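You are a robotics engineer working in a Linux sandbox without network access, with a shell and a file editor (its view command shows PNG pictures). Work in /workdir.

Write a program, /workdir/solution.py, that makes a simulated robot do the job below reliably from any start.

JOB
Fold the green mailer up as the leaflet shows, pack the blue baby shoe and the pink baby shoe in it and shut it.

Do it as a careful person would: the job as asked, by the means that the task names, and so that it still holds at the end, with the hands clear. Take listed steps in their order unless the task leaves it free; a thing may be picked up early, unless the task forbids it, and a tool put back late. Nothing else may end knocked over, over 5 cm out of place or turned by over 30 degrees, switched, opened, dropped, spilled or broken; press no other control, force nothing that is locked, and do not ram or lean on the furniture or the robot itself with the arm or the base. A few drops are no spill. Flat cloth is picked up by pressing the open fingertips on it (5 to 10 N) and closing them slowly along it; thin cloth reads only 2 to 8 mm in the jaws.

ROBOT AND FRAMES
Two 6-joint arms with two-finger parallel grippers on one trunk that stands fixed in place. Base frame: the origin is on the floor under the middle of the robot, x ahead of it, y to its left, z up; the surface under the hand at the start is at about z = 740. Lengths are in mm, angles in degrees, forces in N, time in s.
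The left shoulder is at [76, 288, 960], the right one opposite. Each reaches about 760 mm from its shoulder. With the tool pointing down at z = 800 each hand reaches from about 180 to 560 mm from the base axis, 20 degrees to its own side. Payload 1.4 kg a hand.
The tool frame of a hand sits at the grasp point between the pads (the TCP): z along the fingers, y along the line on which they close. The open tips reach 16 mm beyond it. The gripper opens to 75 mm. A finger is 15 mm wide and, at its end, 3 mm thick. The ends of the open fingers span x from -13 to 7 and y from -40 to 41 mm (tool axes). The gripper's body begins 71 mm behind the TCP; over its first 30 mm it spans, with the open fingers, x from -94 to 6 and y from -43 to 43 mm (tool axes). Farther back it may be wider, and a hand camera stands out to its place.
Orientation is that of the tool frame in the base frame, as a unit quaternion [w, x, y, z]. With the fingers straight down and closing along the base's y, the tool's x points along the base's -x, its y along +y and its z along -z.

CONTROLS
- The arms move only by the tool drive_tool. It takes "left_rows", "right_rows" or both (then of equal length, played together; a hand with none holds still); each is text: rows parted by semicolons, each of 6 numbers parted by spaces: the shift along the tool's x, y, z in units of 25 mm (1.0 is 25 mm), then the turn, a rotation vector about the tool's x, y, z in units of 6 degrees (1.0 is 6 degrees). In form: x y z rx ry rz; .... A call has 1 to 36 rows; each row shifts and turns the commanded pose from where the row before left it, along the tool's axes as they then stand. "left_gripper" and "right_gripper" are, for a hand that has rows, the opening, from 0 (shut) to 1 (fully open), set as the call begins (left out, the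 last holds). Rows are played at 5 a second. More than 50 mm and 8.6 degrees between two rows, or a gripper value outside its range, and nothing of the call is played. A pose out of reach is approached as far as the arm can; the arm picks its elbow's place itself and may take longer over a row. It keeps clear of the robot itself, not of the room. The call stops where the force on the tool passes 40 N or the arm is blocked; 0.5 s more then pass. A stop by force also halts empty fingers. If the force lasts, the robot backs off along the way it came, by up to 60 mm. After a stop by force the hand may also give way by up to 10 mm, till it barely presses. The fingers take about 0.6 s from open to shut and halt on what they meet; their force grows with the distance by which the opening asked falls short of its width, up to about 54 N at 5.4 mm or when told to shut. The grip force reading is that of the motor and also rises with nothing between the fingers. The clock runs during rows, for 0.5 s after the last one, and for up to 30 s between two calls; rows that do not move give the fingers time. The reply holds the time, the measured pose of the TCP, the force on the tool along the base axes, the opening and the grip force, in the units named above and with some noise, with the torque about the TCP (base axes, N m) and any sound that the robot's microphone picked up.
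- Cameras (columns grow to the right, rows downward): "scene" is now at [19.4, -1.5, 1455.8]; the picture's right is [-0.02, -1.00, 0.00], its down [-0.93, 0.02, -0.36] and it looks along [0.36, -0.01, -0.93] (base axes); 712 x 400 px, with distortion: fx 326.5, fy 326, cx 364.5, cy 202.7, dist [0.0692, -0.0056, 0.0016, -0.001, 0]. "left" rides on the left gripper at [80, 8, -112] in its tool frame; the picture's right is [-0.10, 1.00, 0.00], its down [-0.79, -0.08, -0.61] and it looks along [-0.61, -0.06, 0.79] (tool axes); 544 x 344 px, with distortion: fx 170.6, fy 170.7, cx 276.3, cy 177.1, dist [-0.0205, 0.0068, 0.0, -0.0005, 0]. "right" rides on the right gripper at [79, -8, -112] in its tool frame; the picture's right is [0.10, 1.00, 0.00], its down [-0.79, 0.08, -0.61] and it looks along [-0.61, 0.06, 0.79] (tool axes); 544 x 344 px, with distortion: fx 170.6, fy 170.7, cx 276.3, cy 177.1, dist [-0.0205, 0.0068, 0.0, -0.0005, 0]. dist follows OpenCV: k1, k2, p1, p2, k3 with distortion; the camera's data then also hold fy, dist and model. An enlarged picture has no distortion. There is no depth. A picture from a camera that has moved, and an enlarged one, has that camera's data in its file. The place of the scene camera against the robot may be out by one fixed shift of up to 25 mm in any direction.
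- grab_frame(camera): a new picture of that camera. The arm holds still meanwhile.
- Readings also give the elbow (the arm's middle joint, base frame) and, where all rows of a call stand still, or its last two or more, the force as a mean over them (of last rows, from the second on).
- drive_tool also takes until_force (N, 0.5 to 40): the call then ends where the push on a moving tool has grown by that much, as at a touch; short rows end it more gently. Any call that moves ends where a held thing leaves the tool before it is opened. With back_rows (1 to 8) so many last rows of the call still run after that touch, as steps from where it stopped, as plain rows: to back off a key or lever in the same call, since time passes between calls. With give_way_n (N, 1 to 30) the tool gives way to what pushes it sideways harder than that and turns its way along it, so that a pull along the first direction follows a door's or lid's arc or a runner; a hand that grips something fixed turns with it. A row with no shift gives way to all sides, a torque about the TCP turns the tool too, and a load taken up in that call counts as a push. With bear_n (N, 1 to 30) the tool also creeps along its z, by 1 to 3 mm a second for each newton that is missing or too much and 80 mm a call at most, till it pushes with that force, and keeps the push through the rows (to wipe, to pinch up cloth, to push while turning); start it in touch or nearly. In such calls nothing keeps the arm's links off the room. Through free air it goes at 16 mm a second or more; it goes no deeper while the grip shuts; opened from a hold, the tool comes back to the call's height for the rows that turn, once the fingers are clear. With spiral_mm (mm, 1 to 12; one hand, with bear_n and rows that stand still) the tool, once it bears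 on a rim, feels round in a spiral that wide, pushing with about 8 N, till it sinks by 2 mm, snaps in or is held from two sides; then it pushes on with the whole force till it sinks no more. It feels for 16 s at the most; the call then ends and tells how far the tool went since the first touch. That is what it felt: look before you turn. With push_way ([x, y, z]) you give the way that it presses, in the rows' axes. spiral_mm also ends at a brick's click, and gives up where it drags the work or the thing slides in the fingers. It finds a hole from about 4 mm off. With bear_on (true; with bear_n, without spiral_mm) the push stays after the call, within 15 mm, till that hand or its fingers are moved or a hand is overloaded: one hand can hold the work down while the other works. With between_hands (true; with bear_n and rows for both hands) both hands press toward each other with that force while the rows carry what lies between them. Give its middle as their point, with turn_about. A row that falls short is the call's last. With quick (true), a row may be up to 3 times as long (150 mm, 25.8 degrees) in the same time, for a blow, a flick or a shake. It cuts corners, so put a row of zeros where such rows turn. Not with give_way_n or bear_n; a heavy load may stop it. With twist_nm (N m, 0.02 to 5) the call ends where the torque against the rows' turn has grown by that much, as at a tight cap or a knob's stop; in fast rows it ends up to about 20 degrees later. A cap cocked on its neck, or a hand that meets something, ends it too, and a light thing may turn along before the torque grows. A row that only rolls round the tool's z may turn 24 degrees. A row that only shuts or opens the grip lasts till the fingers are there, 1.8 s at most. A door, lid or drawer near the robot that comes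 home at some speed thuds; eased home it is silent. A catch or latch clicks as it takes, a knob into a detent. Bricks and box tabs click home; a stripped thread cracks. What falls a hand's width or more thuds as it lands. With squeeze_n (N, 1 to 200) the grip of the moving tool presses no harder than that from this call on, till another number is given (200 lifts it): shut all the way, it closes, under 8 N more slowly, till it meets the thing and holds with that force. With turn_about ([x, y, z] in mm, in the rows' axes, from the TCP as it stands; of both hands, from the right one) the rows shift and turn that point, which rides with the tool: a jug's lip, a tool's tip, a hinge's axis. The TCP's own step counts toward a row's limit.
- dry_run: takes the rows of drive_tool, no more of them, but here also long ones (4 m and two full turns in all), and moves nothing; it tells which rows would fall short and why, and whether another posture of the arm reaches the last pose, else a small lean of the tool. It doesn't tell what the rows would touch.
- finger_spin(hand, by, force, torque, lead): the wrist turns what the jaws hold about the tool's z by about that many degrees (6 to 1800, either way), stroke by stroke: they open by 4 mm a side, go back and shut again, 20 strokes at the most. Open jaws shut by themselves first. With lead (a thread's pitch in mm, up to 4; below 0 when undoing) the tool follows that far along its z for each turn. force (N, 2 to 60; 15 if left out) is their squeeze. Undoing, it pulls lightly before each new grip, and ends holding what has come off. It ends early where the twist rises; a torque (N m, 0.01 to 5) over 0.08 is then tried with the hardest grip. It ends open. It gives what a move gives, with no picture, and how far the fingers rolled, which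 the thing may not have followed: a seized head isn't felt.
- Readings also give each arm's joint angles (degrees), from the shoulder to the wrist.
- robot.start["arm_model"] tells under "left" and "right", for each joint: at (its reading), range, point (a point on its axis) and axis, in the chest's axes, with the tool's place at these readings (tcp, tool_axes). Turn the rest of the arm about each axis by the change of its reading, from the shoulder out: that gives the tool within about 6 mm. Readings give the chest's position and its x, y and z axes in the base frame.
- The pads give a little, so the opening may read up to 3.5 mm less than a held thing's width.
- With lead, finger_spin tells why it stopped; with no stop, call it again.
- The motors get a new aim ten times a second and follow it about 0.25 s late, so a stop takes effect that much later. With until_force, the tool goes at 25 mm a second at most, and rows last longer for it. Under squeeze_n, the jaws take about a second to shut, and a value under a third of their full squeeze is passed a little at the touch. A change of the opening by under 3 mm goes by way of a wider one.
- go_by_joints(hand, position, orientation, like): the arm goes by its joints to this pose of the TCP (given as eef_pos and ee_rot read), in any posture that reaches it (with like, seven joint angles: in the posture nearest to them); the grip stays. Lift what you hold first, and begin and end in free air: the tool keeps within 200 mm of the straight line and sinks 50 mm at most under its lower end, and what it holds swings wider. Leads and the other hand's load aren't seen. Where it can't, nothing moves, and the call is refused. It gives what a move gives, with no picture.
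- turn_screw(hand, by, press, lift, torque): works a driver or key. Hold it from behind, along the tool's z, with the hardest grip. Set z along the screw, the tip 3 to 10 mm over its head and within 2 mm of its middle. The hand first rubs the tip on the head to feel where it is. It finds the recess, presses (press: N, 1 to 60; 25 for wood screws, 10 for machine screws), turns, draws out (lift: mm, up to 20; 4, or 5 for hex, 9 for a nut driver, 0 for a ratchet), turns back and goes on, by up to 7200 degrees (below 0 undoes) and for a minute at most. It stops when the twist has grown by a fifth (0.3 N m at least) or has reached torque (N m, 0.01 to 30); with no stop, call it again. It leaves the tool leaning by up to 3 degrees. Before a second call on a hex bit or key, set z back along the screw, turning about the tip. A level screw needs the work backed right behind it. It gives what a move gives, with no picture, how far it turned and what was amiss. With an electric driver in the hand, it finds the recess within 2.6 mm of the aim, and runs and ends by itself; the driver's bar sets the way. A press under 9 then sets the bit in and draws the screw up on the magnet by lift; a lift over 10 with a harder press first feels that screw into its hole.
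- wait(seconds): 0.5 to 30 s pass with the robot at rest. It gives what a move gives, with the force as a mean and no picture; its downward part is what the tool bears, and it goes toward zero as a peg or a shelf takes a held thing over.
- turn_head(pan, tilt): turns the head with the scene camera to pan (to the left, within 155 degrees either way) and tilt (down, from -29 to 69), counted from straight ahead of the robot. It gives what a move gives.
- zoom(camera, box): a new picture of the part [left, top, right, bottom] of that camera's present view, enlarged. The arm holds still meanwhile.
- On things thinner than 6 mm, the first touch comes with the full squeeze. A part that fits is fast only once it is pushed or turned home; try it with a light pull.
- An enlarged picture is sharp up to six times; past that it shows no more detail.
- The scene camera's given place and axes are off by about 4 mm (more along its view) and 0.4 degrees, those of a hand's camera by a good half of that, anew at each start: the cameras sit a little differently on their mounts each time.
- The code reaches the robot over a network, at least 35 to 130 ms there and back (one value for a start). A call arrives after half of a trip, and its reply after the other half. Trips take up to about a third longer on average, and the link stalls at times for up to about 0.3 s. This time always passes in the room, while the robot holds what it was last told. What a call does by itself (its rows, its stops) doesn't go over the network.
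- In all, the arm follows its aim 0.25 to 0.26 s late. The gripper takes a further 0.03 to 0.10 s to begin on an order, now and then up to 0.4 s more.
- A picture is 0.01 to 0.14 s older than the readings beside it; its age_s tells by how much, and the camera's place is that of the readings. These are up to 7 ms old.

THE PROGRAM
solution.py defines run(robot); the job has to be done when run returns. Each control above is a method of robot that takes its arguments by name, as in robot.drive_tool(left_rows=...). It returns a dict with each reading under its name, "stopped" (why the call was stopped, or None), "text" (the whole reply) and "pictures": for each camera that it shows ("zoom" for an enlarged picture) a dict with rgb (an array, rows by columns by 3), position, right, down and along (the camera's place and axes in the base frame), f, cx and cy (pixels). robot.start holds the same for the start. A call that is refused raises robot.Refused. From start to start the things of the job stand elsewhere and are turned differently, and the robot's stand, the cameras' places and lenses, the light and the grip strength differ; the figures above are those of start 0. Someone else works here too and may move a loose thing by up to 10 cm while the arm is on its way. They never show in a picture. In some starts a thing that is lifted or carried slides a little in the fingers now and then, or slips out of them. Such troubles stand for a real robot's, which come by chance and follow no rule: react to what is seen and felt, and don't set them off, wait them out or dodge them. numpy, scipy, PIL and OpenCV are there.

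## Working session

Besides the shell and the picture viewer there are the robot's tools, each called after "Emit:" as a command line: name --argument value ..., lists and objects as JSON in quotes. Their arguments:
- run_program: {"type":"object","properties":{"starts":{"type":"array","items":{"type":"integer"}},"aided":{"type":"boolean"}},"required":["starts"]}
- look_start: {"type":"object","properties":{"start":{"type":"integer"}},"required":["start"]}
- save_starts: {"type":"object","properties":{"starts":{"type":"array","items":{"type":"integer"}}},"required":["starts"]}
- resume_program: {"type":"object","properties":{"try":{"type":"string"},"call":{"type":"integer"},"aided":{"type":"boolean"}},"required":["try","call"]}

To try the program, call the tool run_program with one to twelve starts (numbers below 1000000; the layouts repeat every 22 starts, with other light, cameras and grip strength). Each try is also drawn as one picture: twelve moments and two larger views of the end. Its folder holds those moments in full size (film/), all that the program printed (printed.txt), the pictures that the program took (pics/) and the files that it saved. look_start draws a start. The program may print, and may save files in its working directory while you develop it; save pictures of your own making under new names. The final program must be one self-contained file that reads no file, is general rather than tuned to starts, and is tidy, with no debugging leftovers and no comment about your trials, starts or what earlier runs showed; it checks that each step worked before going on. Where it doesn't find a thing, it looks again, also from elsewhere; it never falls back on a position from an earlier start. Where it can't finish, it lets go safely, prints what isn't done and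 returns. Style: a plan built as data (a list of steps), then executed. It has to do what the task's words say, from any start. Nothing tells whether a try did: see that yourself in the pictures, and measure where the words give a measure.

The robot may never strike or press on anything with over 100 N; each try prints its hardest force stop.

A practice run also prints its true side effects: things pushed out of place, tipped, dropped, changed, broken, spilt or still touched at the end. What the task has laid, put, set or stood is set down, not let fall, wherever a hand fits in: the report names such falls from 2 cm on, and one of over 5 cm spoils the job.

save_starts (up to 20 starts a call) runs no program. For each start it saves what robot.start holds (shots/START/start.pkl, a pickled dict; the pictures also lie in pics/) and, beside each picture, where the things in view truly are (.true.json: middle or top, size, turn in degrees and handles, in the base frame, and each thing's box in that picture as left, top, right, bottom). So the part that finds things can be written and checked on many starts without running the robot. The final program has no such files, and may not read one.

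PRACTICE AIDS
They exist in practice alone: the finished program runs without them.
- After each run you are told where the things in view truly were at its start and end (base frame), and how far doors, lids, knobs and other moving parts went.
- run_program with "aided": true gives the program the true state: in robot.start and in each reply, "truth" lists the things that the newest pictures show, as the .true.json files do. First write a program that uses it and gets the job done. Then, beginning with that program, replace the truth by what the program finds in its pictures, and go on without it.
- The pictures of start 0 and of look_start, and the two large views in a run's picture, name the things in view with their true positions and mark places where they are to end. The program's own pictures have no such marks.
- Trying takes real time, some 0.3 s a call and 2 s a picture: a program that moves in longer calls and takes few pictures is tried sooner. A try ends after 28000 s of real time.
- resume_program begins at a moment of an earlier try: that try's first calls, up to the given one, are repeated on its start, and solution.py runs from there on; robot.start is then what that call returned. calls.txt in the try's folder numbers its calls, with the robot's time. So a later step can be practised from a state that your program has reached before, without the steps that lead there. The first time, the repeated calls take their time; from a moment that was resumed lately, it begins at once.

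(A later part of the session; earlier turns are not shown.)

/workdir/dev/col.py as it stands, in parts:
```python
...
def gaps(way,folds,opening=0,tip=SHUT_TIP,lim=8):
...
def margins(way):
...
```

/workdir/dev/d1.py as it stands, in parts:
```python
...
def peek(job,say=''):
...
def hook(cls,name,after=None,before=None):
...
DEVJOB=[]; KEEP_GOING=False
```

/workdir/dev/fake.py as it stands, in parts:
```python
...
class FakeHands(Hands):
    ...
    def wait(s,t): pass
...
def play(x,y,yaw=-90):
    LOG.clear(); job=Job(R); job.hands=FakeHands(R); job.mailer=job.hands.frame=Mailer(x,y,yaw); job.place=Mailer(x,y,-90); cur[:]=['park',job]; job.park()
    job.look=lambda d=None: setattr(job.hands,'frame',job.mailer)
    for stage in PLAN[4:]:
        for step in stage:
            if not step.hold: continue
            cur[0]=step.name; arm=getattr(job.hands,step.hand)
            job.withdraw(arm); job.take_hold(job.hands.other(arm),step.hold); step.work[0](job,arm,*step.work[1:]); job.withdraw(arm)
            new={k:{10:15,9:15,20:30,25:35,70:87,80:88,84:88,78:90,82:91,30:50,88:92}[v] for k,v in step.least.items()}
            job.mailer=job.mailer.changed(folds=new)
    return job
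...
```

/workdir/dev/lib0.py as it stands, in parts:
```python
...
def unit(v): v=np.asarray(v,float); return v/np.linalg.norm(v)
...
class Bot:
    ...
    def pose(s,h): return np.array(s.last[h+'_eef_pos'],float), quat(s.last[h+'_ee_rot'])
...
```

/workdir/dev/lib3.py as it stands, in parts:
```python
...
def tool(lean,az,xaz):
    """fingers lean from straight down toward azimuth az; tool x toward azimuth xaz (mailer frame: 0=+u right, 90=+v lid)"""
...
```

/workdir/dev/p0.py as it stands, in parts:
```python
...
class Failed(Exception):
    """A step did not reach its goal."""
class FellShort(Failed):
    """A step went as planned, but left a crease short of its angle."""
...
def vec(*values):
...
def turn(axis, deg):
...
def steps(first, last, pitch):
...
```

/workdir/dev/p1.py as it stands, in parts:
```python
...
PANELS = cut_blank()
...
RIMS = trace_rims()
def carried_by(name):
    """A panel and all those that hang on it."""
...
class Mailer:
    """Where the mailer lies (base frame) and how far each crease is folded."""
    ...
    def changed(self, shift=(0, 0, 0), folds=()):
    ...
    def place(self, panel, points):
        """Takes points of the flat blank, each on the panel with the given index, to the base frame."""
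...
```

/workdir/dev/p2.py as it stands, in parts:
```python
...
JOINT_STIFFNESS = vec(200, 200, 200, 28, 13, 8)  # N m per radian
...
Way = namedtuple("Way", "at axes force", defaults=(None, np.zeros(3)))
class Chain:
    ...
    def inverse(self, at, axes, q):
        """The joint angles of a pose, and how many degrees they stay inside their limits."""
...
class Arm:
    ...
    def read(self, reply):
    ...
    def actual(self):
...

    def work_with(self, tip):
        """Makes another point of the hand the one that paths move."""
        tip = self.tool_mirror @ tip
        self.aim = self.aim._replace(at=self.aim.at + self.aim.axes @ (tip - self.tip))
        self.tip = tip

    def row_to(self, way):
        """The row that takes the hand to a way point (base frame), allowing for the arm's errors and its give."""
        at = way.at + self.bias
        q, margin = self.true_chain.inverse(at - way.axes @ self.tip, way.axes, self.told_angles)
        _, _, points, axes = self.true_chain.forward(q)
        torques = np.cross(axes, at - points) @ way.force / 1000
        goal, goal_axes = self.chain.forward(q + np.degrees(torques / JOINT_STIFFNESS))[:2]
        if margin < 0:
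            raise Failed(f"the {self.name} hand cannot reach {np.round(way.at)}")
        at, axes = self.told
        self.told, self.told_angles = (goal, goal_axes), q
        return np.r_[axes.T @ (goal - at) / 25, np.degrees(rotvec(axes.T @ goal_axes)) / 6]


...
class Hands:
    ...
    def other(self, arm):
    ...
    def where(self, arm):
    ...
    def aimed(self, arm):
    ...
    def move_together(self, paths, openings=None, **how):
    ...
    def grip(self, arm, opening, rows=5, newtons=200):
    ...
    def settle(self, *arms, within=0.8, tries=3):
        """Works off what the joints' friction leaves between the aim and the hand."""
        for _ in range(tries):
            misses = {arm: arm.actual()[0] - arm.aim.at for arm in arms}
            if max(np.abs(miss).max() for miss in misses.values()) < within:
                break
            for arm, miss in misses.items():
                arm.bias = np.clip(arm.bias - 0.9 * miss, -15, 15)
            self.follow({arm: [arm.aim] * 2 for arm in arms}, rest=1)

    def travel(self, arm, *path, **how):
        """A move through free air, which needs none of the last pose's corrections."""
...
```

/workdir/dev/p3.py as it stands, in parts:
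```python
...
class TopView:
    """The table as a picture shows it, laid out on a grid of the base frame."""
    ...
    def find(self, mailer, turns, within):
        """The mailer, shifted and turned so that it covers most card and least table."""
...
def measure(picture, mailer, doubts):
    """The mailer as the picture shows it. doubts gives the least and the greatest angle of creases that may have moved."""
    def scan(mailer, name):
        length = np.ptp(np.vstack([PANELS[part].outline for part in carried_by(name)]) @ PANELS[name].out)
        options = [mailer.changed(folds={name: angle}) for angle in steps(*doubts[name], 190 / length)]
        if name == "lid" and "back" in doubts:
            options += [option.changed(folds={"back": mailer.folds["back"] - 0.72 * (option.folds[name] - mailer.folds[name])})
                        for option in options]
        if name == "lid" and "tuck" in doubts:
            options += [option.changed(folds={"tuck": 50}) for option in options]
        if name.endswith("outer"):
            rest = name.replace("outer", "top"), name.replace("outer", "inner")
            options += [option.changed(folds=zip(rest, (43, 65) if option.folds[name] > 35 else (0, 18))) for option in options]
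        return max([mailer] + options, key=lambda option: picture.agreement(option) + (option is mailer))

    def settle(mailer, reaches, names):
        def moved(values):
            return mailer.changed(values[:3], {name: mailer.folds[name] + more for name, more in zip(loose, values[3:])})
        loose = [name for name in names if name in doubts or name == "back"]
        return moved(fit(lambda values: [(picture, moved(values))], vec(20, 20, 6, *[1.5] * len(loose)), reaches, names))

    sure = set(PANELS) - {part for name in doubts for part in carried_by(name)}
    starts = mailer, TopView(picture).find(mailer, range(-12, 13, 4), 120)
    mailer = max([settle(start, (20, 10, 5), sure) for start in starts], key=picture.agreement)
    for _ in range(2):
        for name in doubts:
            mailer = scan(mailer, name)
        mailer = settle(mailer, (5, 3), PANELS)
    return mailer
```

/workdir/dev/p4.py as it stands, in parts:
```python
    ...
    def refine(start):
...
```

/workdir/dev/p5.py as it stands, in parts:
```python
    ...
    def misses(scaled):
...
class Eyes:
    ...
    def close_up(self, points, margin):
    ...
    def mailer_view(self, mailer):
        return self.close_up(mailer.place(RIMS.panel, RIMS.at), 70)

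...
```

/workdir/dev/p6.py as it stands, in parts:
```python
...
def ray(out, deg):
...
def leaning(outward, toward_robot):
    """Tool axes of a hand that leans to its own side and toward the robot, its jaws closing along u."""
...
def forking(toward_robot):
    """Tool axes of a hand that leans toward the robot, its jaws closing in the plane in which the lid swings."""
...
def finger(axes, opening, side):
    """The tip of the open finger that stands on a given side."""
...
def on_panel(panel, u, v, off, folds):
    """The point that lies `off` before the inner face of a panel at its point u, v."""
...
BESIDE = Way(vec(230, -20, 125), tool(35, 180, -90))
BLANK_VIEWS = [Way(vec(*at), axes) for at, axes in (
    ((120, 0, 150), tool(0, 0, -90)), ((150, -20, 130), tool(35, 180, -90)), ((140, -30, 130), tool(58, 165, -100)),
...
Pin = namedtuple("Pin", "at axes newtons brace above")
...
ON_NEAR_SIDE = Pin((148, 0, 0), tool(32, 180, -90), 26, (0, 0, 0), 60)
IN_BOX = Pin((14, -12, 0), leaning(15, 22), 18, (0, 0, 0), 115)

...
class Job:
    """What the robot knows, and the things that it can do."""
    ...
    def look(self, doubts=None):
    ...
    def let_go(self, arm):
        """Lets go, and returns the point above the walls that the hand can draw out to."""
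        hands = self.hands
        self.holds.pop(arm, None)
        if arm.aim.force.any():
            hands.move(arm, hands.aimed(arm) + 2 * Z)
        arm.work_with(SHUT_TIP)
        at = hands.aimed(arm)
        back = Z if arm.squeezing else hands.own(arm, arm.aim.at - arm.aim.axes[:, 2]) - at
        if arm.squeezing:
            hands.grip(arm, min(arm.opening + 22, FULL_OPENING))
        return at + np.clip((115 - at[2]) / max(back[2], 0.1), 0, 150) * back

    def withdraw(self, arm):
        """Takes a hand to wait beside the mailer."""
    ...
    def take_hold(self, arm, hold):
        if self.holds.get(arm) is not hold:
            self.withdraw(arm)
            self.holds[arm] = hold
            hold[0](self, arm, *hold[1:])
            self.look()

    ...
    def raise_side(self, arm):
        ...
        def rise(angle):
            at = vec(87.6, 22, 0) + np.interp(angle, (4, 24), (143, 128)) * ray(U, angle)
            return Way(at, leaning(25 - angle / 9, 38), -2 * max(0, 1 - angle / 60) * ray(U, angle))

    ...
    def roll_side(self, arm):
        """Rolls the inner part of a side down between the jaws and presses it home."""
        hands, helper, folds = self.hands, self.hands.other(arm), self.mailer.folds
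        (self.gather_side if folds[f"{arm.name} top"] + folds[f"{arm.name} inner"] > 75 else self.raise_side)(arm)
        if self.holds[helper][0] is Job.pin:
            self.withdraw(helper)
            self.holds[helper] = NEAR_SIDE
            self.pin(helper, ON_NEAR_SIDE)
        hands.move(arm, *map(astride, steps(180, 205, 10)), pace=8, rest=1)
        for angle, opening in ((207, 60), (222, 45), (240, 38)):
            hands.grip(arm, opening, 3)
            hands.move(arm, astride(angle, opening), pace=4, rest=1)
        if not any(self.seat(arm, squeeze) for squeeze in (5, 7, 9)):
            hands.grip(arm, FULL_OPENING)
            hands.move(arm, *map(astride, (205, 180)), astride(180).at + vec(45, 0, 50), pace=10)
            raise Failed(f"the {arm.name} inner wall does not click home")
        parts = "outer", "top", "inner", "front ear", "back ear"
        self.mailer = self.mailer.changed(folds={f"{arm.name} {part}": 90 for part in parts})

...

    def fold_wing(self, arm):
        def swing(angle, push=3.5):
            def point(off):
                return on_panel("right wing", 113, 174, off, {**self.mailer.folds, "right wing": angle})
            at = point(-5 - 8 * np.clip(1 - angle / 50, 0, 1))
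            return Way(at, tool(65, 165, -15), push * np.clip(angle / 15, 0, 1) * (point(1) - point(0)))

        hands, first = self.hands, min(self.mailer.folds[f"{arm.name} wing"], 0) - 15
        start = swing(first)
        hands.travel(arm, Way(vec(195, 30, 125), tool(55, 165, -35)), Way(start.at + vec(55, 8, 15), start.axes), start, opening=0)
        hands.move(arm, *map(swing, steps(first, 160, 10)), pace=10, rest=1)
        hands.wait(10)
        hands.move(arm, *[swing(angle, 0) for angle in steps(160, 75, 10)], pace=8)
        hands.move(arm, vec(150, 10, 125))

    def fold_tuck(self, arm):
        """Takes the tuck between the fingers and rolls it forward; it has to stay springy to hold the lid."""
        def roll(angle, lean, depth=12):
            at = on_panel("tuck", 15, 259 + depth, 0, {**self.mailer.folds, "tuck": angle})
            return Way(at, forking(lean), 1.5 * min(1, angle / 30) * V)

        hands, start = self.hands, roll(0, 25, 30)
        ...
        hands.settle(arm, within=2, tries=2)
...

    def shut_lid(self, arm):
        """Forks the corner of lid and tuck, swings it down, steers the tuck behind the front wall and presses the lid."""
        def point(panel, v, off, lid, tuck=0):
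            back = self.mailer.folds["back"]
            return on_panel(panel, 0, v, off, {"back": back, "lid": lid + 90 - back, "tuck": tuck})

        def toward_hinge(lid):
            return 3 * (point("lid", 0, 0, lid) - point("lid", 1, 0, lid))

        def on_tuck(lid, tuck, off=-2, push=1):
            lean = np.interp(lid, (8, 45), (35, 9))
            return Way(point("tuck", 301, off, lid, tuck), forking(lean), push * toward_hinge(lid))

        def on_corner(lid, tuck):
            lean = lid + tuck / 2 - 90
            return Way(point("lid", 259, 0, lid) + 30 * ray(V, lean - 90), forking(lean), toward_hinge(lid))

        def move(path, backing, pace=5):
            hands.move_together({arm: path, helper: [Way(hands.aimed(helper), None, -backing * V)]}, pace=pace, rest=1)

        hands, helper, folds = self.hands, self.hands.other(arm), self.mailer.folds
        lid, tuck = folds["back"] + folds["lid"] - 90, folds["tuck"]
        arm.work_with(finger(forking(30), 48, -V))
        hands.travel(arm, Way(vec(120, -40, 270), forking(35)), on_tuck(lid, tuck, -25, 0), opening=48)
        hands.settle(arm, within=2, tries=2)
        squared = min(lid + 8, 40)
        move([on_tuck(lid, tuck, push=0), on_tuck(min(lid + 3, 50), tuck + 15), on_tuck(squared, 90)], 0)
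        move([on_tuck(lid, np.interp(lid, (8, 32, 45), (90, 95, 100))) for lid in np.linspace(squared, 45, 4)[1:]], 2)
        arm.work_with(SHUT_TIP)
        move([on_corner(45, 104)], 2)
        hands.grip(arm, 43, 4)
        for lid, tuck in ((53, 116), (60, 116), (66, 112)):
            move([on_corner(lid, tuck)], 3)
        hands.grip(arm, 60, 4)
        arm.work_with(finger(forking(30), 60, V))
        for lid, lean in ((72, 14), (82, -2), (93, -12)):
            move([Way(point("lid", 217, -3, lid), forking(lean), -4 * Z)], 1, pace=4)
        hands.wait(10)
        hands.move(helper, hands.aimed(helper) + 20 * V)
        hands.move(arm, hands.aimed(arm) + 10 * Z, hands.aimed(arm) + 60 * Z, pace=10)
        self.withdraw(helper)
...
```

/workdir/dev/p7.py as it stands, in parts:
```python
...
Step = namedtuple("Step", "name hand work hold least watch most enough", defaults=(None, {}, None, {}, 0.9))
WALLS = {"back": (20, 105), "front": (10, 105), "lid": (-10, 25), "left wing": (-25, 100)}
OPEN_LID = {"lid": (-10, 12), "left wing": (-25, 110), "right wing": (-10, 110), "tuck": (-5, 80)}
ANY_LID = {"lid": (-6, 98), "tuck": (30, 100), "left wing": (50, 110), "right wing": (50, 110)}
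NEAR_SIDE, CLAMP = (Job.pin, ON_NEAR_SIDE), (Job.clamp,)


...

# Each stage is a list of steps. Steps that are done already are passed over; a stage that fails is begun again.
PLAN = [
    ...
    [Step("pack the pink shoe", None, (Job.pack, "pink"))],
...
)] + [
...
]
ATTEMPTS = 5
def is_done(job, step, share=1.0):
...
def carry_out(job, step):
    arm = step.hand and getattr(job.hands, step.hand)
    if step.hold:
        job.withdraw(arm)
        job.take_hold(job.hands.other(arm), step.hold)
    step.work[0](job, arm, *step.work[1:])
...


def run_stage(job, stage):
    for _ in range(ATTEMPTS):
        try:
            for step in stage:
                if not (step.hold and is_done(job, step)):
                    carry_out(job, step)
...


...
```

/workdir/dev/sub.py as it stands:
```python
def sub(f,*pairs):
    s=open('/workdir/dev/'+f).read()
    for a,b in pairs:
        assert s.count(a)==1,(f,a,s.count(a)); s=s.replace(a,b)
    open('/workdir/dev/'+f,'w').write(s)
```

```bash
cd /workdir/dev; python3 - <<'E'
from sub import sub
sub('p2.py',
('''    def row_to(self, way):
        """The row that takes the hand to a way point (base frame), allowing for the arm's errors and its give."""
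        at = way.at + self.bias
        q, margin = self.true_chain.inverse(at - way.axes @ self.tip, way.axes, self.told_angles)
        _, _, points, axes = self.true_chain.forward(q)
        torques = np.cross(axes, at - points) @ way.force / 1000
        goal, goal_axes = self.chain.forward(q + np.degrees(torques / JOINT_STIFFNESS))[:2]
        if margin < 0:
            raise Failed(f"the {self.name} hand cannot reach {np.round(way.at)}")
''','''    def posture(self, at, axes):
        """The joint angles for a pose. Where the arm would be at full stretch, the tool leans to spare it that."""
        pivot = unit(np.cross(axes[:, 2], at - self.true_chain.points[1]))
        for lean in range(0, 25, 2):
            leaned = turn(pivot, lean) @ axes
            q, margin = self.true_chain.inverse(at - leaned @ self.tip, leaned, self.told_angles)
            if margin >= 0 and q[2] > 18:
                return q
        raise Failed(f"the {self.name} hand cannot reach {np.round(at)}")

    def row_to(self, way):
        """The row that takes the hand to a way point (base frame), allowing for the arm's errors and its give."""
        at = way.at + self.bias
        q = self.posture(at, way.axes)
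        _, _, points, axes = self.true_chain.forward(q)
        torques = np.cross(axes, at - points) @ way.force / 1000
        goal, goal_axes = self.chain.forward(q + np.degrees(torques / JOINT_STIFFNESS))[:2]
'''),
('''    def work_with(self, tip):''','''    def lag(self):
        return self.aim.at - self.actual()[0]

    def make_up_lag(self, share):
        self.bias = np.clip(self.bias + share * self.lag(), -15, 15)

    def work_with(self, tip):'''),
('''            misses = {arm: arm.actual()[0] - arm.aim.at for arm in arms}
            if max(np.abs(miss).max() for miss in misses.values()) < within:
                break
            for arm, miss in misses.items():
                arm.bias = np.clip(arm.bias - 0.9 * miss, -15, 15)
''','''            if max(np.abs(arm.lag()).max() for arm in arms) < within:
                break
            for arm in arms:
                arm.make_up_lag(0.9)
'''))
sub('p3.py',
('''    sure = set(PANELS) - {part for name in doubts for part in carried_by(name)}
    starts = mailer, TopView(picture).find(mailer, range(-12, 13, 4), 120)
    mailer = max([settle(start, (20, 10, 5), sure) for start in starts], key=picture.agreement)
    for _ in range(2):
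        for name in doubts:
            mailer = scan(mailer, name)
        mailer = settle(mailer, (5, 3), PANELS)
    return mailer
''','''    def refine(mailer):
        for _ in range(2):
            for name in doubts:
                mailer = scan(mailer, name)
            mailer = settle(mailer, (5, 3), PANELS)
        return mailer

    sure = set(PANELS) - {part for name in doubts for part in carried_by(name)}
    here, there = (settle(start, (20, 10, 5), sure)
                   for start in (mailer, TopView(picture).find(mailer, range(-12, 13, 4), 120)))
    if np.linalg.norm(here.origin - there.origin) < 10:
        return refine(max(here, there, key=picture.agreement))
    return max(refine(here), refine(there), key=picture.agreement)
'''))
sub('p5.py',
('''        return self.close_up(mailer.place(RIMS.panel, RIMS.at), 70)''',
'''        opened = mailer.changed(folds={"lid": 0})
        return self.close_up(opened.place(RIMS.panel, RIMS.at), 70)'''))
s=open('p6.py').read()
s=s[:s.index('    def fold_wing(self, arm):')]+'''    def behind_wing(self, angle, push=0, **folds):
        """The pose of a shut hand that lies behind a wing at an angle."""
        def point(off):
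            return on_panel("right wing", 117, 179, off, {**self.mailer.folds, **folds, "right wing": angle})
        at = point(-5 - 8 * np.clip(1 - angle / 50, 0, 1))
        return Way(at, tool(65, 165, -15), push * np.clip(angle / 15, 0, 1) * (point(1) - point(0)))

    def fold_wing(self, arm):
        """Folds a wing onto the lid, following the lid as that gives way, first forward and then back."""
        def swing(angle, push=3.5):
            phases = 0, 25, 70, 110, 150
            return self.behind_wing(angle, push, back=np.interp(angle, phases, (back, forward, forward, 85, 85)),
                                    lid=np.interp(angle, phases, (lid, 4, 3, -2, -6)))

        hands, (back, lid, wing) = self.hands, (self.mailer.folds[name] for name in ("back", "lid", f"{arm.name} wing"))
        first, forward = min(wing, 0) - 15, 89.5 if wing < 45 else 85
        start = swing(first)
        hands.travel(arm, BESIDE_WING, Way(start.at + vec(55, 8, 15), start.axes), start, opening=0)
        hands.move(arm, *map(swing, steps(first, 160, 10)), pace=10, rest=1)
        hands.wait(10)
        hands.move(arm, *[swing(angle, 0) for angle in steps(160, 75, 10)], pace=8)
        hands.move(arm, vec(150, 10, 125))
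        self.mailer = self.mailer.changed(folds={f"{arm.name} wing": 90})

    def square_wings(self, _):
        """Nudges both wings in, since a wing that stands out lands on the side wall."""
        hands = self.hands
        for arm in hands.both:
            self.withdraw(arm)
        hands.move_together({arm: [BESIDE_WING, self.behind_wing(30)] for arm in hands.both}, dict.fromkeys(hands.both, 0))
        hands.move_together({arm: map(self.behind_wing, steps(40, 108, 12)) for arm in hands.both}, pace=8, rest=3)
        hands.move_together({arm: [self.behind_wing(90), self.behind_wing(70)] for arm in hands.both}, pace=6)
        hands.move_together({arm: [vec(150, 10, 125), BESIDE] for arm in hands.both})
        self.look(UPRIGHT_LID)

'''+s[s.index('    def fold_tuck(self, arm):'):s.index('    def shut_lid(self, arm):')]+'''    def shut_lid(self, arm):
        """Forks the corner of lid and tuck, swings it down, steers the tuck behind the front wall and presses the lid."""
        def point(panel, v, off, lid, tuck=0):
            return on_panel(panel, 0, v, off, {"back": back, "lid": lid + 90 - back, "tuck": tuck})

        def on_tuck(lid, tuck, off=-2, push=3):
            toward_hinge = point("lid", 0, 0, lid) - point("lid", 1, 0, lid)
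            return Way(point("tuck", 301, off, lid, tuck), forking(np.interp(lid, (8, 32, 63, 68), (35, 21, 21, 25))),
                       push * toward_hinge)

        def move(path, backing, pace=5):
            hands.move_together({arm: path, helper: [Way(hands.aimed(helper), None, -backing * V)]}, pace=pace, rest=1)

        hands, helper = self.hands, self.hands.other(arm)
        back, lid, tuck = (self.mailer.folds[name] for name in ("back", "lid", "tuck"))
        lid += back - 90
        arm.work_with(finger(forking(30), 48, -V))
        above = on_tuck(lid, tuck, -25, 0)
        hands.travel(arm, Way(vec(120, -40, 270), forking(35)), above, opening=48)
        hands.settle(arm, within=2, tries=2)
        squaring = [on_tuck(lid, tuck, push=0), on_tuck(lid + 3, tuck + 15), on_tuck(lid + 8, 90)]
        move(squaring, 0)
        for angles in (19, 93), (29, 98), (37, 106), (45, 115), (53, 120), (61, 120), (68, 113):
            arm.make_up_lag(0.7)
            move([on_tuck(*angles)], 2 + (angles[0] > 40))
            if np.linalg.norm(arm.lag()) > 13 and angles[0] < 50:
                hands.travel(arm, *squaring[::-1], above, vec(120, -40, 270), pace=8)
                self.mailer = self.mailer.changed(folds={"left wing": 60, "right wing": 60})
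                raise FellShort("the lid sticks")
        hands.grip(arm, 60, 4)
        arm.work_with(finger(forking(30), 60, V))
        arm.bias = np.zeros(3)
        for lid, lean in (73, 12), (82, -2), (93, -12):
            if arm.force[2] < 10:
                move([Way(point("lid", 213, -3, lid), forking(lean), -4 * Z)], 1, pace=4)
        hands.wait(10)
        hands.move(helper, hands.aimed(helper) + 15 * V)
        hands.move(arm, hands.aimed(arm) + 10 * Z, vec(0, 10, 150), Way(vec(0, 10, 200), forking(10)), vec(150, 0, 200), pace=12)
        self.withdraw(helper)
        self.mailer = self.mailer.changed(folds={"lid": 180 - back, "tuck": 88})

    def raise_lid(self, arm):
        """Lifts a lid that hangs half shut by its tuck, and holds it back until it stays up."""
        def swing(lid, tuck):
            return Way(on_panel("tuck", 52, 281, 9, {**folds, "lid": lid, "tuck": tuck}), tool(70, 170, -10))

        hands, folds = self.hands, self.mailer.folds
        start, end = swing(folds["lid"] + 2, folds["tuck"]), swing(20, folds["tuck"] - 10)
        hands.travel(arm, Way(start.at + 110 * U, start.axes), start, opening=0, pace=15)
        hands.move(arm, *[swing(lid, folds["tuck"] - 20) for lid in steps(folds["lid"], -22, 6)], pace=12, rest=1)
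        hands.wait(10)
        hands.move(arm, swing(0, folds["tuck"] - 15), end, end.at + 110 * U, pace=12)

    def press_lid(self, arm):
        at = vec(0, -25, 75)
        self.hands.travel(arm, Way(at + vec(100, 0, 70), leaning(20, 10)), at + 60 * Z, opening=0)
        self.hands.move(arm, Way(at, None, -5 * Z), pace=6, rest=1)
        self.hands.wait(10)
        self.hands.move(arm, at + 60 * Z, pace=10)
'''
open('p6.py','w').write(s)
sub('p6.py',
('''BLANK_VIEWS = ''','''BESIDE_WING = Way(vec(195, 30, 125), tool(55, 165, -35))
BLANK_VIEWS = '''),
('''        if self.holds.get(arm) is not hold:
            self.withdraw(arm)
            self.holds[arm] = hold
''','''        if hold is None or hold is NEAR_SIDE and self.mailer.folds[f"{arm.name} outer"] > 12:
            self.withdraw(arm)
        elif self.holds.get(arm) is not hold:
            self.withdraw(arm)
            self.holds[arm] = hold
'''),
('''np.interp(angle, (4, 24), (143, 128)) * ray(U, angle)''','''np.interp(angle, (4, 24), (143, radius)) * ray(U, angle)'''),
('''        hands = self.hands
        hands.travel(arm, Way(vec(260, 22, 90), leaning(25, 38))''','''        hands, radius = self.hands, np.interp(self.mailer.folds[f"{arm.name} inner"], (13, 19), (127, 118))
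        hands.travel(arm, Way(vec(260, 22, 110), leaning(25, 38))'''),
('''self.raise_side)(arm)
''','''self.raise_side)(arm)
        if np.linalg.norm(arm.lag()) > 15:
            hands.travel(arm, hands.where(arm) + 10 * Z, hands.where(arm) + 75 * Z, pace=10)
            raise Failed(f"the {arm.name} wall is not between the fingers")
'''))
sub('p7.py',
('''OPEN_LID = {"lid": (-10, 12), "left wing": (-25, 110), "right wing": (-10, 110), "tuck": (-5, 80)}
''','''UPRIGHT_LID = {"lid": (-10, 15), "tuck": (-5, 80)}
'''),
('''    [Step("fold the left wing", "left", (Job.fold_wing,), CLAMP, {"left wing": 82}, OPEN_LID)],
    [Step("fold the right wing", "right", (Job.fold_wing,), CLAMP, {"right wing": 82}, OPEN_LID)],
    [Step("fold the tuck", "right", (Job.fold_tuck,), (Job.back_up,), {"tuck": 30}, OPEN_LID)],
)] + [
    [Step("shut the lid", "right", (Job.shut_lid,), (Job.back_up,), {"lid": 88}, ANY_LID)],
]''','''    [wing_step("left", 84)],
    [wing_step("right", 84)],
    [TUCK_STEP],
)] + [
    [Step("raise the lid", "right", (Job.raise_lid,), BACK_UP, {}, ANY_LID, {"lid": 16}, 0.6),
     wing_step("left", 65), wing_step("right", 65), TUCK_STEP,
     Step("square the wings", None, (Job.square_wings,)),
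     Step("shut the lid with its tuck inside", "right", (Job.shut_lid,), BACK_UP, {"lid": 78}, ANY_LID)],
    [Step("press the lid home", "right", (Job.press_lid,), None, {"lid": 88}, ANY_LID, enough=0.95)],
]'''),
('''NEAR_SIDE, CLAMP = (Job.pin, ON_NEAR_SIDE), (Job.clamp,)
''','''NEAR_SIDE, CLAMP, BACK_UP = (Job.pin, ON_NEAR_SIDE), (Job.clamp,), (Job.back_up,)
TUCK_STEP = Step("fold the tuck", "right", (Job.fold_tuck,), BACK_UP, {"tuck": 30}, UPRIGHT_LID)
'''),
('''# Each stage is''','''def wing_step(side, least):
    return Step(f"fold the {side} wing", side, (Job.fold_wing,), CLAMP, {f"{side} wing": least},
                {**UPRIGHT_LID, f"{side} wing": (-25, 110)})


# Each stage is'''),
('''    if step.hold:
        job.withdraw(arm)
        job.take_hold''','''    if step.watch:
        job.withdraw(arm)
        job.take_hold'''),
('''    if step.hold:
        job.withdraw(arm)
        job.look''','''    if step.watch:
        job.withdraw(arm)
        job.look'''),
('''    for _ in range(ATTEMPTS):
        try:
            for step in stage:
                if not (step.hold and is_done(job, step)):''','''    def needless(step):
        return step.watch and is_done(job, step)

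    for _ in range(ATTEMPTS):
        try:
            for step in stage:
                if not (needless(step) or needless(stage[-1])):'''))
E
sed -i 's/if not step.hold: continue/if not (step.watch or step.name.startswith("square")): continue\n            if not step.hand: cur[0]=step.name; step.work[0](job,None); continue\n            if step.name=="raise the lid": job.mailer=job.mailer.changed(folds={"lid":57})/; s/82:91,30:50,88:92}/65:91,30:50,88:92}/; s/job.mailer=job.mailer.changed(folds=new)/job.mailer=job.mailer.changed(folds={**new,**{k:0 for k in step.most}})/' fake.py; python3 fake.py | tail -8
cat > t31.py <<'E'
exec(open('col.py').read())
F={k:90 for k in PANELS if k!='base'}; F['back']=88
for lid,T,lid2,T2 in ((59,47,57,47),(57,27,57,40),(30,27,30,27),(0,27,0,27),(-22,27,-20,27),(20,37,15,27),(59,65,57,65)):
    w=Way(on_panel("tuck", 52, 281, 9, {**F, "lid": lid, "tuck": T}), tool(70, 170, -10))
    print(lid,T,w.at,margins(w),gaps(w,{**F,'lid':lid2,'tuck':T2}))
job=Job(R); job.mailer=Mailer(0,0,0,{**F,'lid':0,'tuck':50})
for a in (30,70,108,160):
    w=job.behind_wing(a); print(a,w.at,margins(w),gaps(w,{**job.mailer.folds,'right wing':max(a,60)}))
E
python3 t31.py
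```

```text
fold the left wall over the ears until it clicks        31 l 3 [413.4 247.1 756.9]
fold the left wing                                      26 l 5 [496.8 191.7 876.6]
fold the right wing                                     27 r 5 [ 496.8 -171.7  876.6]
fold the tuck                                           14 r 4 [446.  -11.7 937.7]
raise the lid                                           20 r 5 [ 404.1 -167.1  939.1]
square the wings                                        27 l 5 [408.1 174.4 870.9]
shut the lid with its tuck inside                       16 r 4 [384.7   3.3 910.7]
press the lid home                                      34 r 4 [ 381.  -229.2  878.1]
59 47 [ 52.  -56.1 126.5] [21, 30, 27, 28, 24, 23] tuck:f0 -4 z138
57 27 [ 52.  -57.6 138.3] [21, 30, 28, 28, 24, 24] tuck:f0 -5 z142
30 27 [ 52.  -14.7 187.4] [21, 43, 30, 33, 34, 31] tuck:f0 -4 z202
0 27 [ 52.   53.1 212.6] [21, 40, 28, 30, 31, 28] tuck:f0 -5 z232
-22 27 [ 52.  106.1 207.4] [21, 37, 27, 29, 29, 27] tuck:f1 -4 z238
20 37 [ 52.    5.  195.8] [21, 43, 29, 32, 33, 30] tuck:f1 -4 z229
59 65 [ 52.  -50.8 121.3] [21, 31, 28, 29, 25, 24] tuck:f0 -4 z131
30 [115.7  54.8 117. ] [24, 41, 30, 32, 32, 30] 
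70 [ 95.4  31.9 117.8] [25, 44, 32, 34, 35, 32] right wing:f0 -0 z123
108 [ 69.4  28.2 117.9] [27, 46, 35, 37, 38, 36] right wing:f0 1 z123
160 [ 41.1  49.4 117.2] [30, 49, 38, 40, 41, 38] right wing:f0 0 z122; lid:f1 6 z195; tuck:body 5 z236
```

```bash
cd /workdir/dev; python3 - <<'E'
from sub import sub
sub('p6.py',
('''on_panel("tuck", 52, 281, 9,''','''on_panel("tuck", 50, 283, 16,'''),
('''IN_BOX = Pin(''','''ON_RIDGE = Pin((83, -50, 73), tool(52, 180, -90), 10, (0, 0, 0), 45)
IN_BOX = Pin('''))
sub('p7.py',('''(Job.raise_lid,), BACK_UP''','''(Job.raise_lid,), (Job.pin, ON_RIDGE)'''))
E
cat > t31.py <<'E'
exec(open('col.py').read())
F={k:90 for k in PANELS if k!='base'}; F['back']=88
for lid,T,lid2,T2 in ((59,47,57,47),(57,27,57,47),(30,27,34,32),(-22,27,-15,27),(20,37,15,27),(59,65,57,65)):
    w=Way(on_panel("tuck", 50, 283, 16, {**F, "lid": lid, "tuck": T}), tool(70, 170, -10))
    print(lid,T,w.at,margins(w),gaps(w,{**F,'lid':lid2,'tuck':T2}))
for ax in (tool(52,180,-90),tool(52,160,-110),tool(52,180,0)):
  for z in (78,118):
    w=Way(vec(83,-50,z),ax)
    print(margins(w),[gaps(w,{**F,'lid':l,'tuck':47}) for l in (57,35)])
E
python3 t31.py
```

```text
59 47 [ 50.  -56.3 119.2] [22, 30, 27, 27, 24, 23] tuck:f0 -5 z140
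57 27 [ 50.  -60.5 131.6] [22, 29, 26, 27, 23, 22] tuck:f0 -4 z137
30 27 [ 50.  -20.4 182.8] [21, 41, 31, 33, 34, 31] tuck:f0 -5 z191
-22 27 [ 50.   99.  209.1] [21, 38, 27, 29, 30, 28] tuck:f1 -4 z245
20 37 [ 50.   -0.6 191.2] [21, 44, 30, 32, 33, 30] tuck:f1 -2 z232
59 65 [ 50.  -48.8 114.3] [21, 31, 28, 29, 25, 24] tuck:f0 -5 z137; right wing:f1 7 z111; lid:f1 6 z144
[36, 43, 37, 38, 38, 37] ['front:f0 6 z74; right front ear:f0 3 z72; right wing:f0 3 z81; right outer:f0 2 z74; right top:f0 0 z74; right inner:f0 3 z73', 'front:f0 6 z74; right front ear:f0 3 z72; right outer:f0 2 z74; right top:f0 0 z74; right inner:f0 3 z73']
[36, 43, 37, 38, 38, 37] ['right wing:f0 7 z127', 'right wing:f0 7 z119']
[31, 34, 34, 34, 30, 30] ['front:f0 5 z74; right front ear:f0 3 z72; right wing:f0 4 z79; right outer:f0 1 z74; right top:f0 0 z74; right inner:f0 1 z73', 'front:f0 5 z74; right front ear:f0 3 z72; right outer:f0 1 z74; right top:f0 0 z74; right inner:f0 1 z73']
[34, 36, 36, 37, 33, 32] ['right wing:f0 8 z121', 'right wing:f0 7 z119']
[33, 44, 39, 40, 40, 40] ['right front ear:f0 2 z72; right wing:f0 2 z82; right outer:f0 -1 z74; right top:f0 -2 z74; right inner:f0 3 z73', 'right front ear:f0 2 z72; right outer:f0 -1 z74; right top:f0 -2 z74; right inner:f0 3 z73; right wing:f0 7 z117']
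[33, 47, 39, 40, 41, 40] ['', '']
```

```bash
cd /workdir/dev; cat > t31.py <<'E'
exec(open('col.py').read())
F={k:90 for k in PANELS if k!='base'}; F['back']=88
for st in ((78,170,60),(78,170,90),(80,150,-110),(80,140,-130),(80,135,-110),(80,150,60)):
  print(st, tool(*st)[:,0])
  for lid,T,lid2,T2 in ((59,47,57,47),(30,27,34,32),(-22,27,-15,27)):
    w=Way(on_panel("tuck", 50, 283, 16, {**F, "lid": lid, "tuck": T}), tool(*st))
    print('  ',lid,margins(w),gaps(w,{**F,'lid':lid2,'tuck':T2},lim=14))
E
python3 t31.py
```

```text
(78, 170, 60) [ 0.2  0.9 -0.3]
   59 [-2, 4, 11, 9, 4, 6] tuck:f1 -4 z134
   30 [-2, 26, 22, 23, 19, 18] lid:f0 13 z177; tuck:f0 -5 z192
   -22 [-2, 32, 20, 23, 24, 21] lid:f1 11 z190; tuck:f0 -5 z216
(78, 170, 90) [0.1 1.  0.2]
   59 [-36, -3, -3, 0, -5, -3] tuck:f1 2 z134; right wing:f1 12 z106
   30 [-36, 7, -5, -2, -1, -4] lid:f0 13 z177; tuck:f0 -4 z190
   -22 [-34, 2, -11, -7, -7, -10] tuck:f0 -4 z210; right wing:f1 13 z182
(80, 150, -110) [-0.5 -0.9 -0.2]
   59 [-2, -4, -5, -5, -9, -9] lid:f0 11 z144; tuck:f1 -0 z135; right wing:f0 8 z115
   30 [17, 20, 23, 22, 20, 20] lid:f0 10 z177; tuck:f0 -4 z191; right wing:f0 13 z171
   -22 [28, 40, 38, 41, 41, 39] tuck:f0 -4 z218
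(80, 140, -130) [-0.6 -0.8 -0. ]
   59 [-26, -11, -18, -16, -21, -23] tuck:f1 -3 z134; right wing:f0 13 z105
   30 [9, 14, 13, 13, 11, 11] tuck:f0 -4 z189
   -22 [35, 32, 35, 35, 33, 33] tuck:f0 -4 z214
(80, 135, -110) [-0.6 -0.7 -0.4]
   59 [-28, -6, -15, -13, -17, -20] tuck:f1 -4 z134; right wing:f0 13 z115
   30 [6, 19, 15, 17, 13, 12] tuck:f0 -4 z192
   -22 [35, 36, 36, 36, 35, 35] lid:f0 12 z190; tuck:f0 -4 z222; right wing:f1 11 z183
(80, 150, 60) [ 0.5  0.9 -0. ]
   59 [-52, -13, -27, -23, -29, -34] tuck:f1 -6 z132
   30 [-1, 12, 9, 10, 8, 7] lid:f0 12 z177; tuck:f0 -4 z191
   -22 [15, 23, 19, 20, 21, 20] lid:f0 14 z190; tuck:f0 -3 z212
```

```bash
cd /workdir/dev; sed -i 's/for st in (.*/for st in ((72,168,-100),(72,168,-115)):/; s/50, 283, 16/54, 288, 18/' t31.py; python3 t31.py; python3 - <<'E'
from sub import sub
sub('p6.py',('''on_panel("tuck", 50, 283, 16, {**folds, "lid": lid, "tuck": tuck}), tool(70, 170, -10))''','''on_panel("tuck", 54, 288, 19, {**folds, "lid": lid, "tuck": tuck}), tool(72, 168, -100))'''))
E
cat >> x.py <<'E'
def _w(r,h,s):
    fn=[f.name for f in traceback.extract_stack()]
    if {'fold_wing','raise_lid'}&set(fn): peek(DEVJOB[0],'held')
hook(Hands,'wait',_w)
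E
./build.py None 089_start52 17
```

```text
(72, 168, -100) [-0.2 -1.  -0. ]
   59 [18, 28, 27, 30, 27, 26] lid:f1 8 z140; tuck:f0 3 z135; right wing:f0 5 z115
   30 [18, 40, 26, 29, 29, 27] lid:f0 9 z177; tuck:f0 -4 z193; right wing:f0 11 z171
   -22 [18, 34, 24, 26, 26, 24] tuck:f0 -4 z222
(72, 168, -115) [-0.3 -0.9  0.2]
   59 [17, 25, 27, 30, 26, 26] tuck:f1 3 z136; right wing:f0 4 z127
   30 [18, 36, 26, 29, 29, 26] lid:f0 10 z177; tuck:f0 -4 z193; right wing:f0 12 z163
   -22 [18, 34, 24, 26, 26, 24] tuck:f0 -4 z222
try 089_start52 call 514
```

Emit:
resume_program --try "089_start52" --call 514 --aided true

```text
start 52: the program ran to its end; ended at 1407 s after 194 calls; force stops 0; side effects: none; picture: runs/090_start52/film.png
truly, at the start (base frame, mm): green mailer middle [413.0, 106.0, 741.0], turned -52.0 degrees; blue baby shoe middle [447.0, 395.0, 768.0], turned 67.0 degrees; green mailer inside top [416.0, 108.0, 743.0], turned -52.0 degrees; pink baby shoe middle [417.0, -343.0, 768.0], turned -26.0 degrees; green mailer left outer wall middle [335.0, 203.0, 741.0], turned to 0.0 degrees (shut 90.0, open 0.0); green mailer left wall top middle [310.0, 235.0, 741.0], turned to 0.0 degrees (shut 90.0, open 0.0); green mailer left inner wall middle [286.0, 265.0, 741.0], turned to 0.0 degrees (shut 90.0, open 0.0); green mailer right front ear middle [406.0, -45.0, 741.0], turned to -0.0 degrees (shut 90.0, open 0.0); green mailer left back ear middle [420.0, 256.0, 741.0], turned to 0.0 degrees (shut 90.0, open 0.0); green mailer left front ear middle [264.0, 133.0, 741.0], turned to -0.0 degrees (shut 90.0, open 0.0); green mailer front wall middle [334.0, 43.0, 741.0], turned to 0.0 degrees (shut 90.0, open 0.0); green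 mailer back wall middle [492.0, 168.0, 741.0], turned to -0.0 degrees (shut 90.0, open 0.0); green mailer right outer wall middle [491.0, 8.0, 741.0], turned to 0.0 degrees (shut 90.0, open 0.0); green mailer left lid wing middle [504.0, 312.0, 741.0], turned to 0.0 degrees (shut 90.0, open 0.0); green mailer right wall top middle [515.0, -24.0, 741.0], turned to 0.0 degrees (shut 90.0, open 0.0); green mailer right inner wall middle [540.0, -54.0, 741.0], turned to 0.0 degrees (shut 90.0, open 0.0)
truly, at the end (base frame, mm): green mailer middle [430.0, 159.0, 741.0], turned -78.0 degrees; blue baby shoe middle [456.0, 165.0, 771.0], turned -78.0 degrees; green mailer inside top [434.0, 160.0, 743.0], turned -78.0 degrees; pink baby shoe middle [402.0, 151.0, 771.0], turned 103.0 degrees; yellow duster middle [305.0, -550.0, 757.0]; green mailer left lid wing middle [422.0, 235.0, 851.0], turned to 91.7 degrees (shut 90.0, open 0.0); green mailer left wall top middle [413.0, 243.0, 815.0], turned to 75.5 degrees (shut 90.0, open 0.0); green mailer left front ear middle [376.0, 235.0, 778.0], turned to 89.6 degrees (shut 90.0, open 0.0); green mailer left outer wall middle [412.0, 246.0, 778.0], turned to 89.8 degrees (shut 90.0, open 0.0); green mailer left inner wall middle [413.0, 239.0, 780.0], turned to 103.7 degrees (shut 90.0, open 0.0); green mailer tuck flap middle [394.0, 152.0, 915.0], turned to 60.4 degrees (shut 90.0, open 0.0); green mailer left back ear middle [448.0, 250.0, 777.0], turned to 89.6 degrees (shut 90.0, open 0.0); green mailer lid middle [460.0, 166.0, 866.0], turned to 35.4 degrees (shut 90.0, open 0.0); green mailer front wall middle [365.0, 146.0, 778.0], turned to 86.4 degrees (shut 90.0, open 0.0); green mailer back wall middle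 [493.0, 173.0, 778.0], turned to 88.7 degrees (shut 90.0, open 0.0); leaflet middle [639.0, -348.0, 873.0], turned -83.0 degrees
truly, parts that move: green mailer left outer wall turns from 90 (shut) to 0 (open) degrees: 0 at the start, -0.1 to 90.4 on the way, 89.8 at the end; green mailer left wall top turns from 90 (shut) to 0 (open) degrees: 0 at the start, -0.1 to 80.4 on the way, 75.5 at the end; green mailer left inner wall turns from 90 (shut) to 0 (open) degrees: 0 at the start, 0 to 136.8 on the way, 103.7 at the end; green mailer right front ear turns from 90 (shut) to 0 (open) degrees: -0 at the start, -19.5 to 157 on the way, 89.6 at the end; green mailer left back ear turns from 90 (shut) to 0 (open) degrees: 0 at the start, -18.4 to 144.9 on the way, 89.6 at the end; green mailer left front ear turns from 90 (shut) to 0 (open) degrees: -0 at the start, -19.5 to 154.1 on the way, 89.6 at the end; green mailer front wall turns from 90 (shut) to 0 (open) degrees: 0 at the start, 0 to 145 on the way, 86.4 at the end; green mailer back wall turns from 90 (shut) to 0 (open) degrees: -0 at the start, -0 to 144.3 on the way, 88.7 at the end
Trouble in the step 'shut the lid with its tuck inside': the lid sticks.
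Trouble in the step 'shut the lid with its tuck inside': the lid sticks.
gave up at 20
Trouble in the step 'press the lid home': it measures lid -8 degrees.
Trouble in the step 'press the lid home': it measures lid 40 degrees.
gave up at 21
```

```bash
cd /workdir; ls runs | tail -5; cat runs/090_start52/log.txt | cut -c1-260 | tail -40; echo; cat runs/090_start52/lid.txt | cut -c1-220 | head -120
```

```text
089_start57
089_start58
089_start60
089_start64
090_start52
    peek held [531 1006s] 380,86,-88 d(-9,7,-0) lid=-1/-8 Lwin=0/147
fold the left wing [536 1014s] 381,86,-89 d(-8,6,-1) lid=-2/-1 Lwin=88/147
    peek held [551 1055s] 382,88,-89 d(-13,4,-3) lid=-2/-8 Rwin=0/133 Rtop=90/75 Rinn=85/104 Lwin=88/87
fold the right wing [556 1063s] 387,89,-86 d(-7,5,0) lid=-0/0 Rwin=83/133
fold the tuck [582 1122s] 388,89,-86 d(-7,5,-1) lid=3/0 tuc=45/0 Rwin=83/79
square the wings [587 1136s] 388,89,-86 d(-8,5,-1) tuc=64/0
  FAILED shut the lid with its tuck inside :: the lid sticks [] [609 1171s] 388,89,-86 d(-8,5,-1) lid=5/8 tuc=64/107 Rwin=60/81 Lwin=60/88
    peek held [626 1212s] 388,91,-85 d(-10,7,1) bac=88/86 lid=5/1 tuc=64/61 Lwin=60/154
fold the left wing [631 1220s] 390,91,-86 d(-8,6,-0) bac=88/84 lid=-1/5 Lwin=95/92
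    peek held [647 1260s] 389,91,-87 d(-9,5,-1) lid=-1/-4 Rwin=60/155 Linn=90/103
fold the right wing [652 1269s] 391,91,-87 d(-7,5,-1) lid=-7/1 Rwin=101/155
square the wings [661 1290s] 390,92,-87 d(-8,5,-1) Rwin=101/93 Ltop=90/76
  FAILED shut the lid with its tuck inside :: the lid sticks [] [683 1327s] 385,91,-85 d(-12,5,-1) bac=89/89 lid=-7/27 tuc=63/81 Rwin=60/92 Lwin=60/92
  FAILED press the lid home :: it measures lid -8 degrees [] [695 1358s] 319,146,-82 d(-102,-12,-0) lid=-8/31 tuc=95/56 Rwin=95/92 Lwin=107/92
  FAILED press the lid home :: it measures lid 40 degrees [] [702 1390s] 422,165,-80 d(-8,6,-2) bac=86/89 lid=40/35 tuc=50/60 Rwin=89/92

596 lid=0 tuc=48 bac=84 Lwin=88 [396.0, 84.0] -85.0 e [-3.2  2.6  3.2] F [ 2.3 -2.2 -1.6]
600 Rwin=79 lid=12 tuc=88 bac=84 [396.0, 84.0] -85.0 e [ 3.3  0.2 -2.3] F [-2.7  3.5  3. ]
602 Rwin=79 lid=17 tuc=90 bac=86 [396.0, 84.0] -85.0 e [3.1 6.8 4.9] F [-0.9  0.9  3.7]
604 Rwin=80 lid=22 tuc=99 bac=86 Lwin=88 [396.0, 84.0] -85.0 e [0.7 7.6 6. ] F [ 3.  -2.   5.4]
606 Rwin=81 lid=22 tuc=107 bac=86 Lwin=88 [396.0, 84.0] -85.0 e [-0.6 23.4 17.9] F [ 6.4 -3.8 19.4]
609 lid=8 bac=86 Lwin=88 [396.0, 84.0] -85.0 e [-2.   3.  -0.2] F [-2.   0.9  1.7]
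668 lid=2 tuc=60 bac=84 Lwin=92 [393.0, 86.0] -85.0 e [-5.7  0.6  2.6] F [ 2.7 -2.6 -1.5]
672 Rwin=93 lid=10 tuc=87 bac=84 [393.0, 86.0] -85.0 e [ 4.7 -1.  -4.4] F [-1.9  2.7  2. ]
674 Rwin=93 lid=17 tuc=88 bac=86 Lwin=92 [393.0, 86.0] -85.0 e [1.1 9.  4.8] F [-1.9  2.8  1.5]
676 Rwin=93 lid=24 tuc=92 bac=88 Lwin=92 [393.0, 86.0] -85.0 e [1.6 4.  4.8] F [ 3.5 -1.7  1.2]
678 Rwin=93 lid=43 tuc=84 bac=88 Lwin=92 [394.0, 87.0] -85.0 e [2.3 4.9 9.5] F [ 3.2 -5.1 13.7]
680 Rwin=93 lid=56 tuc=81 bac=89 Lwin=92 [402.0, 86.0] -83.0 e [  0.5 -12.2  -8.7] F [-0.1 -1.6  3. ]
683 Rwin=92 lid=27 bac=89 Lwin=92 [397.0, 86.0] -84.0 e [-1.7  3.2  0.8] F [-2.5  1.1  2.2]
```

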